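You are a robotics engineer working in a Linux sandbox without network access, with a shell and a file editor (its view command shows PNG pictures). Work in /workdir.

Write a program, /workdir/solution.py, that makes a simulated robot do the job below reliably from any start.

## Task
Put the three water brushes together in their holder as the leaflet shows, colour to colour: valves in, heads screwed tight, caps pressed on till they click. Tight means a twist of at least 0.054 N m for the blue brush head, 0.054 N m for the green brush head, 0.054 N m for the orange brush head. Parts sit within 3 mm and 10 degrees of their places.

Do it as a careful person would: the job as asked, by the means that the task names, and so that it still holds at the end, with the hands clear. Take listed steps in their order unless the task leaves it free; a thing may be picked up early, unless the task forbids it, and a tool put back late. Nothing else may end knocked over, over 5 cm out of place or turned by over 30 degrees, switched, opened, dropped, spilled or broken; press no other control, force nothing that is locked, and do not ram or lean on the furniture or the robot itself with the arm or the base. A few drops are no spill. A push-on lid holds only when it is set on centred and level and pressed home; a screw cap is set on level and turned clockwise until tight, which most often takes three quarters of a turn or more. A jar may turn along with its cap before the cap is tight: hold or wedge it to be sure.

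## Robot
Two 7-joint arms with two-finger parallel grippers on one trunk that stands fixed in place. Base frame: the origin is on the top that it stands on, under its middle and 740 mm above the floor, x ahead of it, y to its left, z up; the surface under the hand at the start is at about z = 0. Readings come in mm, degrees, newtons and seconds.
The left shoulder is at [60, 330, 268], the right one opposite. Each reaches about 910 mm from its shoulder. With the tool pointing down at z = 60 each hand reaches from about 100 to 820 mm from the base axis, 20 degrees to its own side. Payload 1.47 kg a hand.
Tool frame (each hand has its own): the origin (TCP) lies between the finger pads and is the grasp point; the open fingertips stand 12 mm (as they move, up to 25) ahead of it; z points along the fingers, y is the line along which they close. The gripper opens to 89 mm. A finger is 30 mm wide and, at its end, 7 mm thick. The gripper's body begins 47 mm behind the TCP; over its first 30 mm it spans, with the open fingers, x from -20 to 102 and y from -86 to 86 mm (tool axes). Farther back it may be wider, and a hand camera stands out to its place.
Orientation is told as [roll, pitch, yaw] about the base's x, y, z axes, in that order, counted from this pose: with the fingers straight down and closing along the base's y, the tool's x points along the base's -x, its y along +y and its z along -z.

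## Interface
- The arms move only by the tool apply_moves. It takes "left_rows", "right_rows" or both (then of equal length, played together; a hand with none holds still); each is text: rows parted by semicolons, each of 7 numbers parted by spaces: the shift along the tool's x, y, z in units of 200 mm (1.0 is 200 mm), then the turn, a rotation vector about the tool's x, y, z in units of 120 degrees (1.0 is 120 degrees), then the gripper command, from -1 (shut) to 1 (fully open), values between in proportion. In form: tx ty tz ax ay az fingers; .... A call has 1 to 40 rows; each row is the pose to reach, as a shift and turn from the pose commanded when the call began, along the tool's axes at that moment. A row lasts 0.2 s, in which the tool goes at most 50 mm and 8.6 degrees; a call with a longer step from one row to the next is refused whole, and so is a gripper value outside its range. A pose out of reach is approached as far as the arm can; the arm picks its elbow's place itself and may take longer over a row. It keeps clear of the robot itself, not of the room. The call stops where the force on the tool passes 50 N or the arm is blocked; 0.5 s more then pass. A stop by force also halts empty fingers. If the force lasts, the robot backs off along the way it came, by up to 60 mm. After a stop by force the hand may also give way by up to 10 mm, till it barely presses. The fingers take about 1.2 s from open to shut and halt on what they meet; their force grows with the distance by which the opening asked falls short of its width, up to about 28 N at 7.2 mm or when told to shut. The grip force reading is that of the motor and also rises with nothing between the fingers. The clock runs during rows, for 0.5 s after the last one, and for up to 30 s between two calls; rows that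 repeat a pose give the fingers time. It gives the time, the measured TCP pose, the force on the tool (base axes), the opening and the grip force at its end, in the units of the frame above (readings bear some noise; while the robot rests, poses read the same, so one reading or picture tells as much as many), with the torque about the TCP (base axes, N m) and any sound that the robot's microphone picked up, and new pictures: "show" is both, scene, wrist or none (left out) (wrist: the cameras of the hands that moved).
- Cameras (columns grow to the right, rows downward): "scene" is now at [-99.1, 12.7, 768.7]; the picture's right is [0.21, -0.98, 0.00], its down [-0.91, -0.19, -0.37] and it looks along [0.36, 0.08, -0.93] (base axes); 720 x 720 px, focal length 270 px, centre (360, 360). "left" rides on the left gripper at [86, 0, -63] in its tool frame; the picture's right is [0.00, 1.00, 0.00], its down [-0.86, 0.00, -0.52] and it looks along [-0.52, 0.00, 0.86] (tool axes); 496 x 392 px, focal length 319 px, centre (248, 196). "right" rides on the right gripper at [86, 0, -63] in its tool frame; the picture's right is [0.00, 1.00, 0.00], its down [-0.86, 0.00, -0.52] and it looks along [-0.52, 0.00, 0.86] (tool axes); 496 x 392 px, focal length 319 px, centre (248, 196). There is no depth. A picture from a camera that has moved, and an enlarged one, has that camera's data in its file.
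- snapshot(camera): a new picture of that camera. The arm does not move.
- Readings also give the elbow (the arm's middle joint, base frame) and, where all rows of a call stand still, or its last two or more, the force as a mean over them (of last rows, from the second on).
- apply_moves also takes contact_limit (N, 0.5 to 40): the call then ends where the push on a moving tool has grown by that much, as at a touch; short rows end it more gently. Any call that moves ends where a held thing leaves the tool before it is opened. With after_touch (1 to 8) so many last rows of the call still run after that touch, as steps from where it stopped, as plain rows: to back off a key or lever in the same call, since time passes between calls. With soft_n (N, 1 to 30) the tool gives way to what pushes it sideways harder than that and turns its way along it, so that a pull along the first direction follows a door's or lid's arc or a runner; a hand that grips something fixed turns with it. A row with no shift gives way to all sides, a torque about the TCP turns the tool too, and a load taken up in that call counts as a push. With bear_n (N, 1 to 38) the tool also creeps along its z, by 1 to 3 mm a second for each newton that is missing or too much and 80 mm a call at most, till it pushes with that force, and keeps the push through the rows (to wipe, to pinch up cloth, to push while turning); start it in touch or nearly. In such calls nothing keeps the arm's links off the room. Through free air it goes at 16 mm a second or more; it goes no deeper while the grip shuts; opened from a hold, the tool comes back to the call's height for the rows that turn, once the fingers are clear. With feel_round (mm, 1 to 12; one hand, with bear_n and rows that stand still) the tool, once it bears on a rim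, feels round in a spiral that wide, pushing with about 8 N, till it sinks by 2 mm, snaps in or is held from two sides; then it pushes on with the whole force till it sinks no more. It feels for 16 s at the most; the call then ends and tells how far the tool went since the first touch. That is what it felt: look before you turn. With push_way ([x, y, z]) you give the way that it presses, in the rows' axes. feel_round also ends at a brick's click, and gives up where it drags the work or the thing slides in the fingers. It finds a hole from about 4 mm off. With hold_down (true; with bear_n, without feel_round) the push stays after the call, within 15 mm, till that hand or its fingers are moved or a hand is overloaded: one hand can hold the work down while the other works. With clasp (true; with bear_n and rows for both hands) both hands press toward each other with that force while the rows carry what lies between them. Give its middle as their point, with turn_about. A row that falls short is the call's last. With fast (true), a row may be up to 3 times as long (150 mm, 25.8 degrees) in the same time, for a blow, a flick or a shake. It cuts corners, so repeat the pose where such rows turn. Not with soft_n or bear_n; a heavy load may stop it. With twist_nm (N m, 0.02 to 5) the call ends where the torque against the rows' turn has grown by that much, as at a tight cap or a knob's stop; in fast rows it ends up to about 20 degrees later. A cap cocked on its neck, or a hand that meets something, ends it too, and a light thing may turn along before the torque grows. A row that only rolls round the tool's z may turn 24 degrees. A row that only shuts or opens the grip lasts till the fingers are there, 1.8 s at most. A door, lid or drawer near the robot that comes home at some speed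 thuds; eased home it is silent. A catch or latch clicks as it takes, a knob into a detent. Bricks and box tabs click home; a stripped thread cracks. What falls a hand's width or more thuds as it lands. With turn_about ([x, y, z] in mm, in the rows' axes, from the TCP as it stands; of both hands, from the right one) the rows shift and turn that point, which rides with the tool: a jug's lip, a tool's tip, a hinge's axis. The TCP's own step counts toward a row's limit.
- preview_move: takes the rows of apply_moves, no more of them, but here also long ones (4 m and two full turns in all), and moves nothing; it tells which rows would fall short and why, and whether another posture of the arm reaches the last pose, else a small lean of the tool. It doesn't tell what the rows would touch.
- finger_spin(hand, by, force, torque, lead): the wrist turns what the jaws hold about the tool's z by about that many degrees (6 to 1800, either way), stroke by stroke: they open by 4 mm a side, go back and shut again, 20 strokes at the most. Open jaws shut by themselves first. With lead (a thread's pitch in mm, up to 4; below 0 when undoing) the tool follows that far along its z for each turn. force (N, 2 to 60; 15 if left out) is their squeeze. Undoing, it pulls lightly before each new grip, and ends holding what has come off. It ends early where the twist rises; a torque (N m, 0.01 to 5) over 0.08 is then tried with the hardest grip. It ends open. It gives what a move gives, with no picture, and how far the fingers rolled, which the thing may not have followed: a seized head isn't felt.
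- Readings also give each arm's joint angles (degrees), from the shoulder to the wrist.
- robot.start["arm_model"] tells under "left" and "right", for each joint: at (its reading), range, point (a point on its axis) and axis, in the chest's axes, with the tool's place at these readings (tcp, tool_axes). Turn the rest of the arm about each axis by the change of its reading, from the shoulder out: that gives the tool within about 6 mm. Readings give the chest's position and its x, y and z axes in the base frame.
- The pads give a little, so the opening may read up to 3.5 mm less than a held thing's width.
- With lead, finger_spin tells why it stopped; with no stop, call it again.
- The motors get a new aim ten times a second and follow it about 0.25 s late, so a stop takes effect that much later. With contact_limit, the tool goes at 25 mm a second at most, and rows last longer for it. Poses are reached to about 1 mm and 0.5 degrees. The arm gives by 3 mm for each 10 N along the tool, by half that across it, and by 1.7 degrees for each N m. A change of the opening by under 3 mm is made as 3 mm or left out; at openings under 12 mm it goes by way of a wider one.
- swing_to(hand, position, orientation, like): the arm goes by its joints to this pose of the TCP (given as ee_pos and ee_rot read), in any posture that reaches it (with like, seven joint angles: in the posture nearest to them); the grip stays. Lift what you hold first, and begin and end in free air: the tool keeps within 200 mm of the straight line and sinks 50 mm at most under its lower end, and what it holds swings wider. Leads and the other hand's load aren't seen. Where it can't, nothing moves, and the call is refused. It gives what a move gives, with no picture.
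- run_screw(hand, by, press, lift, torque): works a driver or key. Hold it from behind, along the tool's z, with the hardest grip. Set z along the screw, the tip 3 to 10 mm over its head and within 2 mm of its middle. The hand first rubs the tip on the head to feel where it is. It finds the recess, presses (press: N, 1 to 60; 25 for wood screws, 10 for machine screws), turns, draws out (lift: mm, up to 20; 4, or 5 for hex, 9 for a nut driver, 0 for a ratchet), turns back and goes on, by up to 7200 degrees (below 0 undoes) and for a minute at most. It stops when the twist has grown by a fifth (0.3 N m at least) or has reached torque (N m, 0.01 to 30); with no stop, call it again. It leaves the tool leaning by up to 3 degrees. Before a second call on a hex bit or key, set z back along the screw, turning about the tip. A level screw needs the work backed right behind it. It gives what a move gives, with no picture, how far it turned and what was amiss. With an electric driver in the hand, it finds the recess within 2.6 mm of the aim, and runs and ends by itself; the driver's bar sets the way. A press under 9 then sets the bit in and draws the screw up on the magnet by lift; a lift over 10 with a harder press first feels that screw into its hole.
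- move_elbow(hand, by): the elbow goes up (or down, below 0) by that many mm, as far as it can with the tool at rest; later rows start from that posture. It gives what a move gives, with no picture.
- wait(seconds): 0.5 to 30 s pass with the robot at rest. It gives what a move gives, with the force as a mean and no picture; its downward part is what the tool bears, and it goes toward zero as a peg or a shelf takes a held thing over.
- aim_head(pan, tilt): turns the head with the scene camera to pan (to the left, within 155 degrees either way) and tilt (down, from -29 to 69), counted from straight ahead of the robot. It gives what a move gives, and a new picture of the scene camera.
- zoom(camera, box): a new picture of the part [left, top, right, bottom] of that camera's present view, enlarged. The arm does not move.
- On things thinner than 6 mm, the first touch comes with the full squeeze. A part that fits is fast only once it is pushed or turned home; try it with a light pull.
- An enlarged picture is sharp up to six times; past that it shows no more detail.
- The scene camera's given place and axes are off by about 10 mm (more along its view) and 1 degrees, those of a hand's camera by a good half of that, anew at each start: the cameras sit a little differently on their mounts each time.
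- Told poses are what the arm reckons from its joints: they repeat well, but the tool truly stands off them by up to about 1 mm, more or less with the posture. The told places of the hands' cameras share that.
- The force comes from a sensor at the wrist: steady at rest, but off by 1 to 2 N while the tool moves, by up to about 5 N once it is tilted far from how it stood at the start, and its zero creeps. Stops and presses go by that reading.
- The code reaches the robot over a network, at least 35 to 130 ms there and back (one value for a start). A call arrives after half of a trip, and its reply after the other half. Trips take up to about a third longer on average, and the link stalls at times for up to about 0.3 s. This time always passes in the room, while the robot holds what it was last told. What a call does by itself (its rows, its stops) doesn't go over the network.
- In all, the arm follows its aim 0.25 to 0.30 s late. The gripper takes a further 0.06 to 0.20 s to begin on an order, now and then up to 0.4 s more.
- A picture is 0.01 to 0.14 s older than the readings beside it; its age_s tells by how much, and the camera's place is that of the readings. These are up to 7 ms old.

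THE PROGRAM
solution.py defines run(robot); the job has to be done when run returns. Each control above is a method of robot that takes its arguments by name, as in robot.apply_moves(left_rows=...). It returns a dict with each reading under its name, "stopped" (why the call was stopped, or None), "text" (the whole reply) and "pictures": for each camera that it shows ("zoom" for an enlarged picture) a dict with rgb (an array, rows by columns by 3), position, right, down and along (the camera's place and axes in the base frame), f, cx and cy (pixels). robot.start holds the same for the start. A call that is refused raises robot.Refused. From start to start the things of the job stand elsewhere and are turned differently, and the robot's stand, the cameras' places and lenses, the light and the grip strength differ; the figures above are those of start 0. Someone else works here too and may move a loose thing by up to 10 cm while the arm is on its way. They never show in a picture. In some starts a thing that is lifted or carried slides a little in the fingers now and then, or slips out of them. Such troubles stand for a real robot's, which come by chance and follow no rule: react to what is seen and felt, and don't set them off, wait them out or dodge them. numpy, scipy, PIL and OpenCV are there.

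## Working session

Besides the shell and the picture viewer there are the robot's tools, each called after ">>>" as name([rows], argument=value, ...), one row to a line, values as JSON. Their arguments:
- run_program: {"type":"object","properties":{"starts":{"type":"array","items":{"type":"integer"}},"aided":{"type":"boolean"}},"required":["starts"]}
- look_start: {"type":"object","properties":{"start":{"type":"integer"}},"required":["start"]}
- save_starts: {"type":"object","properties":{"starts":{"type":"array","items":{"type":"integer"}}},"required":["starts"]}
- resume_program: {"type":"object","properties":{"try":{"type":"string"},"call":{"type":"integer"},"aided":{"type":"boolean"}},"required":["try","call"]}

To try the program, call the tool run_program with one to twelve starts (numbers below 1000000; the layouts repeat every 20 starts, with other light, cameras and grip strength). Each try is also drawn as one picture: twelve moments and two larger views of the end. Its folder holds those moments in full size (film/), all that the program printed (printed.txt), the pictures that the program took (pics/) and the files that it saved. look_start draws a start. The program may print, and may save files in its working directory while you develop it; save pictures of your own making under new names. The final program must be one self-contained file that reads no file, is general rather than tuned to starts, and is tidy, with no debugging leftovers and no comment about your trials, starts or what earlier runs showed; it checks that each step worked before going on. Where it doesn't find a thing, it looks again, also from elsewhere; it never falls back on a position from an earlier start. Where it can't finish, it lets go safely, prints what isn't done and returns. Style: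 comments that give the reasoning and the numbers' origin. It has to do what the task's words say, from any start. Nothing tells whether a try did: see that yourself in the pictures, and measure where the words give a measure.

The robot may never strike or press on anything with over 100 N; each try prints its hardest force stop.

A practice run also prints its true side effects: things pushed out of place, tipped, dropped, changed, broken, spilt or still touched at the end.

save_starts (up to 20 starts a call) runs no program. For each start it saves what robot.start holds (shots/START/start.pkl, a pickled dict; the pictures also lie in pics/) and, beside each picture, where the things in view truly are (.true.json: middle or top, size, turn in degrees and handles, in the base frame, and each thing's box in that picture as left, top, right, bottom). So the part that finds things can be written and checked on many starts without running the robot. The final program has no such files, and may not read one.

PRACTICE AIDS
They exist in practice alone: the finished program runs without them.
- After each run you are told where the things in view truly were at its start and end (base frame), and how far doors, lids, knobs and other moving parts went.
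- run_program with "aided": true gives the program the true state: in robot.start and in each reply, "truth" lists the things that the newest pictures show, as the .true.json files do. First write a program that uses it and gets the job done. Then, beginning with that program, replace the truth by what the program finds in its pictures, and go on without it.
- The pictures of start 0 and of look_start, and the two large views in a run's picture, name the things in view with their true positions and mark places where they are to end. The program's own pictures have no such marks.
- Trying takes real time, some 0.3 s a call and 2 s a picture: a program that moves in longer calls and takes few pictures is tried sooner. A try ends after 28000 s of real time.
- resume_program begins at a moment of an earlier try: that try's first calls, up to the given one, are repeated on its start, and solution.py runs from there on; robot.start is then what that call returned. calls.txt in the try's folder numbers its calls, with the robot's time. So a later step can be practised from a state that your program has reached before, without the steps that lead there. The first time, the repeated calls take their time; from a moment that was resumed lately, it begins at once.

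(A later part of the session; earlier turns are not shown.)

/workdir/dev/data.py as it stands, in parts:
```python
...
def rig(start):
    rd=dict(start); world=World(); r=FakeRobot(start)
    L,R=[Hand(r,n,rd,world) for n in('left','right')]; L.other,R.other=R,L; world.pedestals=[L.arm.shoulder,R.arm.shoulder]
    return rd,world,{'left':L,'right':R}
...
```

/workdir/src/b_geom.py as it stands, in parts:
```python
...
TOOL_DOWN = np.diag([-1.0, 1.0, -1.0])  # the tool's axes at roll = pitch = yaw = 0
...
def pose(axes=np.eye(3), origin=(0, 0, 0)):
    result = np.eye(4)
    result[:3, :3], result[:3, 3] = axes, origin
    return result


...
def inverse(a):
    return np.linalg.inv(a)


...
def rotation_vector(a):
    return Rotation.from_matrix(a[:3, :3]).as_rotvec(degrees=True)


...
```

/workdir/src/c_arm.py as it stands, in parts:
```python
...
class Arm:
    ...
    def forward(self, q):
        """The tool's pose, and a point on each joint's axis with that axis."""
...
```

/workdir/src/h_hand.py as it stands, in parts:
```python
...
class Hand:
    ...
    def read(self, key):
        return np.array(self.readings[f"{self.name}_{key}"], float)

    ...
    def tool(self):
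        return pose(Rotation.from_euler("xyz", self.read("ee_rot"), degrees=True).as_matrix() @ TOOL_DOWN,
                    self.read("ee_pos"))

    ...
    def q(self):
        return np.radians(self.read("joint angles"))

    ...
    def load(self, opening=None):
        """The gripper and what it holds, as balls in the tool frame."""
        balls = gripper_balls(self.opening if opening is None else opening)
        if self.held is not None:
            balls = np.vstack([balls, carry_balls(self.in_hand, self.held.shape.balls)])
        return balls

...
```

```bash
cd /workdir; export OMP_NUM_THREADS=1; cat > dev/track.py <<'E'
exec(open('/workdir/dev/data.py').read())
import sys
rows=[]
for d in sorted(glob.glob('/workdir/runs/01[56]*')):
    f=open(d+'/calls.pkl','rb'); C=[]
    while True:
        try: C.append(pickle.load(f))
        except Exception: break
    rd,world,H=rig(C[0][2]); cmd={n:None for n in H}
    for i,(n,k,r) in enumerate(C):
        if not isinstance(r,dict): continue
        if n in('swing_to','apply_moves','finger_spin'):
            h=H[k.get('hand') or ('left' if 'left_rows' in k else 'right')]; q0=h.q; t0=h.tool; rd.update(r); c0=cmd[h.name]
            if n=='swing_to': cmd[h.name]=pose(Rotation.from_euler('xyz',k['orientation'],degrees=True).as_matrix()@TOOL_DOWN,k['position'])
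            elif n=='finger_spin' or 'out of reach' in r['text']: cmd[h.name]=None
            elif r['stopped']: cmd[h.name]=h.tool; continue
            elif c0 is not None:
                v=np.array(k[h.name+'_rows'].split(';')[-1].split(),float); cmd[h.name]=c0@pose(Rotation.from_rotvec(v[3:6]*120,degrees=True).as_matrix(),v[:3]*200)
                c=cmd[h.name]; e=np.r_[h.tool[:3,3]-c[:3,3],rotation_vector(h.tool@inverse(c))]
                _,pts,ax=h.arm.forward(h.q[None]); Jm=np.hstack([np.cross(ax[0],h.tool[:3,3]-pts[0]),np.degrees(ax[0])])
                rows.append(dict(run=d[-10:],i=i,h=h.name,e=e,dq=np.degrees(h.q-q0),J=Jm,move=c[:3,3]-c0[:3,3],e0=t0[:3,3]-c0[:3,3],n=k[h.name+'_rows'].count(';')+1,q=h.q))
        else: rd.update(r)
pickle.dump(rows,open('/tmp/track.pkl','wb'))
for r in rows:
    if r['run']=='016_start3' and 215<r['i']<233 or r['run']=='016_start3' and 443<r['i']<460: print(r['i'],r['h'][0],r['n'],'move',r['move'],'e',r['e'],'dq',r['dq'].round(1))
for run in sorted({r['run'] for r in rows}):
  for hn in('left','right'):
    R=[r for r in rows if r['run']==run and r['h']==hn and np.abs(r['dq']).min()>0.25 and np.abs(r['e']).max()<4]
    if len(R)<12: continue
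    X=np.vstack([np.radians(r['J'].T*np.sign(r['dq'])) for r in R]); y=np.concatenate([r['e'] for r in R]); W=np.tile([1,1,1,3,3,3],len(R))
    b=np.linalg.lstsq(X*W[:,None],y*W,rcond=None)[0]; print(run,hn,len(R),b,'rms',y.reshape(-1,6).std(0),(y-X@b).reshape(-1,6).std(0))
E
python dev/track.py
```

```text
220 l 3 move [  0.94  -2.18 -11.32] e [ 0.31  0.15  0.    0.02 -0.03  0.17] dq [ 0.7  1.3  0.6  0.7  2.2 -2.7 -1.9]
221 l 3 move [-0.52 -0.01 -0.52] e [ 0.02 -0.14  0.62  0.2  -0.27 -0.  ] dq [ 0.   0.1 -0.1 -0.1 -0.3  0.3 -0.2]
222 l 3 move [ 0.28  0.29 -0.62] e [-0.36 -0.22 -0.06  0.28 -0.03 -0.16] dq [ 0.   0.5  0.  -0.2 -0.2  0.1  0.3]
223 l 3 move [0.38 0.09 0.68] e [ 0.26 -0.22  0.06 -0.13  0.15  0.15] dq [-0.1  0.  -0.2  0.   0.5  0.2 -0.2]
226 l 3 move [-0.33 -0.02 -5.19] e [-0.21 -0.2  -0.35  0.08  0.26  0.04] dq [ 0.2  0.9  0.2  0.   0.  -0.7 -0.7]
227 l 3 move [ 0.45 -0.03  0.41] e [ 0.24 -0.08  0.05 -0.11 -0.19 -0.11] dq [-0.1  0.  -0.2  0.   0.5  0.1 -0.9]
228 l 3 move [-0.45 -0.13 -0.39] e [ 0.88  0.25 -0.26  0.1  -0.08 -0.22] dq [ 0.1  0.2  0.2 -0.2 -0.4 -0.2  0.9]
229 l 3 move [-0.64 -0.33  0.31] e [ 0.33  0.48  0.23 -0.18 -0.03  0.14] dq [-0.1 -0.4 -0.2  0.4  0.5  0.2 -0.3]
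230 l 28 move [  0.54  -0.11 -35.99] e [ 0.09  0.09 -0.08 -0.17  0.08  0.23] dq [ 0.9  7.5  0.4 -0.5  4.7 -4.  -6.9]
231 l 1 move [0. 0. 0.] e [ 0.39  0.09 -0.08 -0.17  0.08 -0.27] dq [ 0.   0.2  0.  -0.3 -0.4  0.2  0. ]
232 l 5 move [-0.5  38.84 38.94] e [-0.11  0.85  0.29 -0.17  0.01 -0.1 ] dq [ -4.9  -7.1  -4.4  -0.9 -10.6   7.4   5.4]
444 l 3 move [ 0.29  0.18 -0.13] e [0.58 0.4  0.33 0.02 0.08 0.05] dq [-0.2  0.2  0.  -0.3  0.   0.3 -0.5]
445 l 3 move [-0.81 -0.72 -0.23] e [ 0.39 -0.19 -0.04  0.09 -0.12  0.1 ] dq [ 0.2 -0.1  0.   0.3  0.  -0.3  0.5]
446 l 3 move [0.19 0.58 0.37] e [ 0.   -0.37 -0.41  0.1   0.16  0.13] dq [-0.2  0.1  0.  -0.2  0.1  0.2 -0.4]
449 l 3 move [ 0.32  0.16 -5.32] e [-0.21  0.48  0.11  0.14 -0.04  0.16] dq [ 0.2  0.4 -0.1  0.2 -0.2 -0.4  0.6]
450 l 3 move [ 0.2  -0.84 -0.52] e [-0.21 -0.29 -0.28  0.18 -0.24  0.18] dq [ 0.   0.4  0.  -0.4  0.   0.1  0.1]
451 l 3 move [0.01 0.77 0.38] e [-0.22  0.15  0.14  0.17  0.03  0.2 ] dq [-0.1  0.   0.1 -0.1  0.1  0.3 -0.4]
452 l 3 move [-0.   -0.44 -0.42] e [-0.12 -0.22 -0.14  0.15  0.3   0.21] dq [ 0.   0.2  0.  -0.3  0.   0.   0. ]
454 l 3 move [-1.    1.23 15.78] e [-0.3  -0.13  0.02 -0.37 -0.11  0.25] dq [-0.3 -1.7  0.   0.1  0.4  1.4 -0.2]
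455 l 3 move [ 0.3   0.13 -0.02] e [-0.5   0.84  0.04 -0.18 -0.17  0.47] dq [ 0.1  0.2 -0.1 -0.2 -0.1  0.3  0.1]
456 l 3 move [ 0.19 -0.97 -0.02] e [-0.29  0.31 -0.04 -0.04  0.25  0.17] dq [ 0.1  0.5  0.2 -0.6 -0.2  0.4 -0.6]
457 l 3 move [-0.2   0.53  0.08] e [ 0.    1.08  0.08 -0.41  0.15  0.42] dq [-0.2 -0.8 -0.1  0.9  0.3 -0.8  0.5]
015_start3 left 35 [-0.01  0.01  0.02  0.02  0.01 -0.    0.  ] rms [0.36 0.47 0.38 0.19 0.11 0.15] [0.35 0.46 0.35 0.19 0.1  0.14]
015_start3 right 49 [ 0.02  0.01  0.    0.01  0.    0.01 -0.01] rms [0.4  0.4  0.41 0.16 0.13 0.16] [0.39 0.37 0.41 0.16 0.13 0.16]
016_start3 left 26 [ 0.01  0.02 -0.    0.01  0.03  0.02 -0.05] rms [0.36 0.3  0.27 0.11 0.14 0.13] [0.36 0.32 0.25 0.11 0.14 0.1 ]
016_start4 left 21 [ 0.01 -0.   -0.01 -0.    0.01  0.    0.  ] rms [0.27 0.26 0.32 0.1  0.12 0.16] [0.29 0.25 0.32 0.1  0.12 0.16]
016_start4 right 18 [-0.    0.01  0.02  0.02  0.01  0.04  0.01] rms [0.39 0.54 0.28 0.14 0.16 0.12] [0.37 0.53 0.29 0.14 0.15 0.12]
016_start5 right 17 [ 0.    0.04 -0.01  0.01  0.05  0.03 -0.02] rms [0.45 0.46 0.57 0.19 0.12 0.12] [0.39 0.46 0.53 0.2  0.13 0.1 ]
```

```bash
cd /workdir; ls; wc -l src/*; cat build.sh
```

```text
__pycache__
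build.sh
dev
pics
runs
shots
solution.py
src
start0
    17 src/a_head.py
    73 src/b_geom.py
   133 src/c_arm.py
    80 src/d_world.py
    92 src/e_shapes.py
   244 src/f_picture.py
   190 src/g_see.py
   266 src/h_hand.py
   203 src/i_plan.py
   160 src/j_scout.py
   409 src/k_job.py
  1867 total
#!/bin/bash
# build.sh final | dev [RUN CALL]
cd /workdir
if [ "$1" = final ]; then cat src/*.py > solution.py; else
 if [ -n "$2" ]; then R="('/workdir/runs/$2/calls.pkl',$3)"; else R=None; fi
 (cat src/*.py $EXTRA; echo "REPLAY=$R"; cat dev/harness.py) > solution.py; fi
python -m py_compile solution.py
```

```bash
cd /workdir; cat src/a_head.py src/b_geom.py src/c_arm.py src/d_world.py
```

```text
"""Put three water brushes together in their holder: barrels, valves, heads, caps.

The hand cameras map the table and find the parts. Each part is looked at again just before it is
gripped and once more in the fingers, is set in by feel, and is checked before the next one is begun.
Lengths are in mm and angles in degrees (joint angles in radians); a pose is a 4 x 4 matrix.
"""
import collections
import contextlib
import copy
import functools
import itertools

import cv2
import numpy as np
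from scipy import ndimage
from scipy.spatial.transform import Rotation


# ---------------------------------------------------------------------------------------------------
# Geometry
# ---------------------------------------------------------------------------------------------------

UP = np.array([0.0, 0.0, 1.0])
TOOL_DOWN = np.diag([-1.0, 1.0, -1.0])  # the tool's axes at roll = pitch = yaw = 0


class Setback(Exception):
    """A step did not work, but may work if it is tried afresh."""


class Refusal(Setback):
    """The robot would not do as it was told, and has not moved."""


def unit(v):
    v = np.asarray(v, float)
    return v / np.linalg.norm(v, axis=-1, keepdims=True)


def pose(axes=np.eye(3), origin=(0, 0, 0)):
    result = np.eye(4)
    result[:3, :3], result[:3, 3] = axes, origin
    return result


def shift(x=0.0, y=0.0, z=0.0):
    return pose(origin=(x, y, z))


def turn(x=0.0, y=0.0, z=0.0):
    """The pose that turns by this rotation vector."""
    return pose(Rotation.from_rotvec([x, y, z], degrees=True).as_matrix())


def frame(origin, z, x):
    """The pose with this z axis whose x axis comes nearest to x."""
    y = unit(np.cross(z, x))
    return pose(np.column_stack([np.cross(y, unit(z)), y, unit(z)]), origin)


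def inverse(a):
    return np.linalg.inv(a)


def carry(a, points):
    """The points of frame a (or of a stack of frames), told in the frame that a is told in."""
    return np.asarray(points, float) @ np.swapaxes(a[..., :3, :3], -1, -2) + a[..., None, :3, 3]


def rotation_vector(a):
    return Rotation.from_matrix(a[:3, :3]).as_rotvec(degrees=True)


def heading(degrees):
    return np.array([np.cos(np.radians(degrees)), np.sin(np.radians(degrees)), 0.0])


def direction(azimuth, rise):
    return heading(azimuth) * np.cos(np.radians(rise)) + UP * np.sin(np.radians(rise))


def tilt_of(a):
    """How far the z axis of a pose leans from straight up."""
    return np.degrees(np.arccos(np.clip(a[2, 2], -1, 1)))


def corner_distance(excess):
    """Signed distance from a box or a cylinder, given how far the points lie beyond each of its faces."""
    return np.linalg.norm(np.maximum(excess, 0), axis=-1) + np.minimum(excess.max(-1), 0)


# ---------------------------------------------------------------------------------------------------
# The robot's shape and kinematics
# ---------------------------------------------------------------------------------------------------

FULL_OPENING = 89.0
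PAD_HALF_WIDTH, PAD_LENGTH, PAD_CORNER = 15.5, 40.0, 3.0  # measured in pictures of the fingers
CAMERA_MOUNT = frame((86, 0, -63), (-0.5171, 0, 0.8559), (0, 1, 0))  # in the tool frame, as specified


def fingertip(opening):
    """How far the fingertips stand ahead of the TCP: they swing on 55 mm links from 12 (open) to 25."""
    return np.sqrt(55 ** 2 - (opening / 2 - 8.95) ** 2) - 30.04


def gripper_balls(opening):
    """The gripper as rows of (x, y, z, radius) in the tool frame, measured in pictures of it.

    The fingers are drawn tightly, since they have to pass between things; the rest has 3 to 5 mm to spare.
    """
    y, tip = opening / 2, fingertip(opening)
    finger = [(x, y + 3.5, tip - 3.5, 3.5) for x in np.linspace(-12, 12, 7)]
    finger += [(x, y + 3.5, tip - z, 3.5) for x in (-12, 12) for z in np.linspace(8, 36.5, 7)]
    finger += [(x, y + 8, tip - z, 5.5) for x in (-3.5, 3.5) for z in (14, 22, 30, 38)]
    finger += [(0, v, z, 11) for v, z in np.linspace((y + 8, tip - 46), (47 + 0.35 * opening, -49), 4)]
    body = [(0, v, z, 30) for v in (-28, 0, 28) for z in (-73, -100)]
    body += [(0, v, z, 42) for v in (-14, 14) for z in (-132, -165)]
    body += [(-42, 0, -95, 24), (-42, 0, -113, 24), (55, 0, -100, 24), (86, 0, -78, 23), (92, 0, -90, 23)]
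    return np.vstack([finger, np.multiply(finger, (1, -1, 1, 1)), body])


def finger_boxes(opening):
    """The pads and the fingers' backs as (pose, half sizes) in the tool frame, with half a mm to spare."""
    y, tip = opening / 2, fingertip(opening)
    return [(shift(0, side * (y + out), tip - back), half) for side in (-1, 1)
            for out, back, half in ((3.5, 20, (16, 4, 20.5)), (10, 29, (9, 4, 19)))]


def thinned(balls):
    """Every large ball and every fourth small one: enough where centimetres are kept free."""
    return balls[(balls[:, 3] > 6) | (np.arange(len(balls)) % 4 == 0)]


def carry_balls(a, balls):
    centres = carry(a, balls[:, :3])
    return np.concatenate([centres, np.broadcast_to(balls[:, 3:], centres.shape[:-1] + (1,))], -1)


def gap_between(a, b):
    """The least gap between two sets of balls, for each entry of a stack."""
    apart = np.linalg.norm(a[..., :, None, :3] - b[..., None, :, :3], axis=-1)
    return (apart - a[..., :, None, 3] - b[..., None, :, 3]).min((-1, -2))


class Arm:
    """Kinematics of one arm from the robot's own model; every method works on a stack of postures."""

    def __init__(self, start, name):
        model = start["arm_model"][name]
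        chest = pose(np.transpose(start["chest axes"]), start["chest position"])
        self.zero, self.limits = np.radians(model["at"]), np.radians(model["range"])
        self.points = carry(chest, model["point"])
        self.axes = unit(np.array(model["axis"]) @ chest[:3, :3].T)
        self.tool = chest @ frame(model["tcp"], model["tool_axes"][2], model["tool_axes"][0])
        self.shoulder = self.points[0]
        self.axes_sign = np.sign(self.axes[6] @ self.tool[:3, 2])  # the last joint's way for a roll about the tool's z

    def forward(self, q):
        """The tool's pose, and a point on each joint's axis with that axis."""
        rot, move = np.tile(np.eye(3), (len(q), 1, 1)), np.zeros((len(q), 3))
        points, axes = [], []
        for point, axis, angle in zip(self.points, self.axes, (q - self.zero).T[:, :, None, None]):
            points.append(rot @ point + move)
            axes.append(rot @ axis)
            k = np.cross(np.eye(3), axis)
            rot = rot @ (np.eye(3) + np.sin(angle) * k + (1 - np.cos(angle)) * (k @ k))
            move = points[-1] - rot @ point
        chain = np.tile(np.eye(4), (len(q), 1, 1))
        chain[:, :3, :3], chain[:, :3, 3] = rot, move
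        return chain @ self.tool, np.stack(points, 1), np.stack(axes, 1)

    def solve(self, goal, q, rounds=40):
        """Damped least squares from the postures q to a pose: the postures, and which of them reach it."""
        lever = 200.0  # a radian of turn counts like this many mm
        for _ in range(rounds):
            tool, points, axes = self.forward(q)
            twist = np.cross(tool[:, :3, :3], goal[..., :3, :3], axis=-2).sum(-1) / 2
            error = np.hstack([(goal[..., :3, 3] - tool[:, :3, 3]) / lever, twist])
            jac = np.concatenate([np.cross(axes, tool[:, None, :3, 3] - points) / lever, axes], 2)
            normal = jac.transpose(0, 2, 1) @ jac + 1e-3 * np.eye(6)
            step = (jac @ np.linalg.solve(normal, error[..., None]))[..., 0]
            step /= np.maximum(1, np.abs(step).max(1, keepdims=True) / 0.4)
            q = np.clip(q + step, *self.limits.T)
        miss = np.abs(tool - goal)[:, :3] * (lever, lever, lever, 1)
        return q, miss.max((1, 2)) < 1.0

    def seeds(self, goal):
        """Elbow-up postures that face the goal, with the elbow swung out and the wrist rolled by steps."""
        way = goal[:3, 3] - 200 * goal[:3, 2] - self.shoulder
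        facing = np.degrees(np.arctan2(way[1], way[0])) * self.axes[0, 2]
        return np.radians([(facing - swing, -20, swing, 115, 0, 75, roll)
                           for swing in (-70, -35, 0, 35, 70) for roll in (-130, 0, 130)])

    def strain(self, q):
        """How awkward postures are; infinite within 8 degrees of a limit, where the arm leaves its path."""
        room = np.degrees(np.minimum(q - self.limits[:, 0], self.limits[:, 1] - q))
        cost = (np.maximum(0, 1 - room / 30) ** 2).sum(1) * 4
        cost += np.maximum(0, 1 - np.abs(q[:, 5]) / 0.6) ** 2 * 3  # the wrist is singular when straight
        cost += np.maximum(0, 1 - q[:, 3] / 0.8) ** 2 * 6  # and so is the elbow
        cost += 0.3 * q[:, 2] ** 2 + 0.15 * q[:, 4] ** 2
        return np.where(room.min(1) < 8, np.inf, cost)

    def balls(self, q):
        """The tool's pose and the links as balls: the pedestal and upper arm, and the forearm and wrist.

        The joint housings stand out sideways; they are drawn on both sides, which leaves some to spare.
        """
        tool, points, axes = self.forward(q)
        shoulder, bend, elbow, wrist = points[:, 1], points[:, 2], points[:, 3], points[:, 5]
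        forearm = wrist + 190 * unit(axes[:, 4] * ((elbow - wrist) * axes[:, 4]).sum(1, keepdims=True))
        knuckle = tool[:, :3, 3] - 247 * tool[:, :3, 2]
        upper = [(shoulder * (1, 1, 0) + z * UP, 66) for z in (0, 60, 120, 180)]
        upper += [(shoulder + (bend - shoulder) * t + side * (1 - t) * axes[:, 1], 60)
                  for t in (0, 0.25, 0.5, 0.75) for side in (-40, 40)] + [(bend, 58)]
        lower = [(elbow + (forearm - elbow) * t + side * (1 - t) * axes[:, 3], 54)
                 for t in (0, 0.35, 0.7) for side in (-50, 50)]
        lower += [(forearm + (wrist - forearm) * t + side * t * axes[:, 5], 47)
                  for t in (0, 0.33, 0.67, 1) for side in (-35, 35)]
        lower += [(knuckle + z * tool[:, :3, 2], 44) for z in (-5, 40)]
        upper, lower = (np.stack([np.column_stack([c, np.full(len(q), r)]) for c, r in links], 1)
                        for links in (upper, lower))
        return tool, upper, lower


# ---------------------------------------------------------------------------------------------------
# What is in the way
# ---------------------------------------------------------------------------------------------------

MAP_CORNER, MAP_CELL, MAP_SHAPE = np.array([-20.0, -400.0]), 2.0, (380, 520)


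class World:
    """The obstacles, as signed distances."""

    def __init__(self):
        # Till the table is mapped the hands stay at the height at which they start, above all on it.
        self.floor, self.walls = 270.0, np.array([600.0, 470.0])
        self.bare, self.clutter = None, None  # maps: where the table is bare, and the distance from clutter
        # Boxes are (pose, half sizes). The head's mast stands between the arms: foot, foot plate and pole.
        self.boxes = {"foot": (shift(), (48, 48, 75)), "plate": (shift(-15, 0, 88), (85, 30, 22)),
                      "pole": (shift(-45), (75, 38, 900))}
        self.pedestals, self.parts, self.holder = [], [], None

    def box_distance(self, points):
        return np.min([corner_distance(np.abs((points - place[:3, 3]) @ place[:3, :3]) - half)
                       for place, half in self.boxes.values()], 0)

    def part_distance(self, points, without=None):
        return np.min([np.full(points.shape[:-1], np.inf)] + [
            part.distance(points) for part in self.parts if part is not without and part.pose is not None], 0)

    def ground(self, places):
        """The height of what a thing would lie on at these places: the table, the board or the holder."""
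        heights = np.zeros(places.shape[:-1])
        for place, half in (self.boxes[name] for name in ("board", "holder") if name in self.boxes):
            heights[(np.abs((places - place[:2, 3]) @ place[:2, :2]) < half[:2]).all(-1)] = 2 * half[2]
        return heights

    def fixed_distance(self, points):
        gaps = [(self.walls - points[..., :2]).min(-1), self.box_distance(points)]
        gaps += [np.maximum(np.linalg.norm(points[..., :2] - p[:2], axis=-1) - 64, points[..., 2] - 20)
                 for p in self.pedestals]  # the flanges on which the arms stand
        if self.clutter is not None:
            # What is not known more exactly is taken to be as bad as the leaflet's easel on top of the
            # palette: 40 mm straight up from its outline, then rising at 68 degrees to 280 mm.
            cells = np.moveaxis((points[..., :2] - MAP_CORNER) / MAP_CELL, -1, 0)
            side = ndimage.map_coordinates(self.clutter, cells, order=1, mode="nearest") - 3
            height = points[..., 2]
            gaps.append(np.max([side, 0.927 * side + 0.375 * (height - 40), height - 280], 0))
        return np.min(gaps, 0)

    def distance(self, points, without=None, floor=True):
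        gaps = np.minimum(self.fixed_distance(points), self.part_distance(points, without))
        return np.minimum(gaps, points[..., 2] - self.floor) if floor else gaps

    def clearance(self, balls, without=None):
        return (self.distance(balls[..., :3], without) - balls[..., 3]).min(-1)

    def brush(self, colour):
        return [part for part in self.parts if part.seated and part.colour == colour]

    def blocked(self, points, eye, screens, without=()):
        """Which points are hidden from an eye by a fixed box, a seated part, or screens: (boxes, balls)."""
        boxes = [box for name, box in self.boxes.items() if name in ("foot", "plate", "pole", "holder", "board")]
        boxes += [(part.pose @ shift(z=part.shape.length / 2), part.shape.bounds(0)[-1] * (1, 1, 0.5))
                  for part in self.parts if part.seated and part not in without]
        places, halves = (np.array(column) for column in zip(*boxes, *screens[0]))
        rays = points + 3 * unit(eye - points) - eye  # a point on a box's own face is not hidden by it
        first, way = (eye - places[:, None, :3, 3]) @ places[:, :3, :3], rays @ places[:, :3, :3] + 1e-9
        middle, reach = -first / way, halves[:, None] / np.abs(way)
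        in_box = np.maximum((middle - reach).max(-1), 0) < np.minimum((middle + reach).min(-1), 1)
        centres, radii = screens[1][:, :3] - eye, screens[1][:, 3:]
        along, square = centres @ rays.T, (rays ** 2).sum(1)
        share = np.clip(along / square, 0, 1)
        in_ball = (centres ** 2).sum(1)[:, None] - 2 * share * along + share ** 2 * square < radii ** 2
        return in_box.any(0) | in_ball.any(0)

    def hidden(self, points, picture, without=()):
        return self.blocked(points, picture.camera[:3, 3], picture.screens, without)

    def seat(self, part):
        """Where a part belongs, with the x axis of the holder."""
        return self.holder @ shift(0, (COLOURS.index(part.colour) - 1) * SOCKET_PITCH, part.shape.seat - SOCKET_DEPTH)
```

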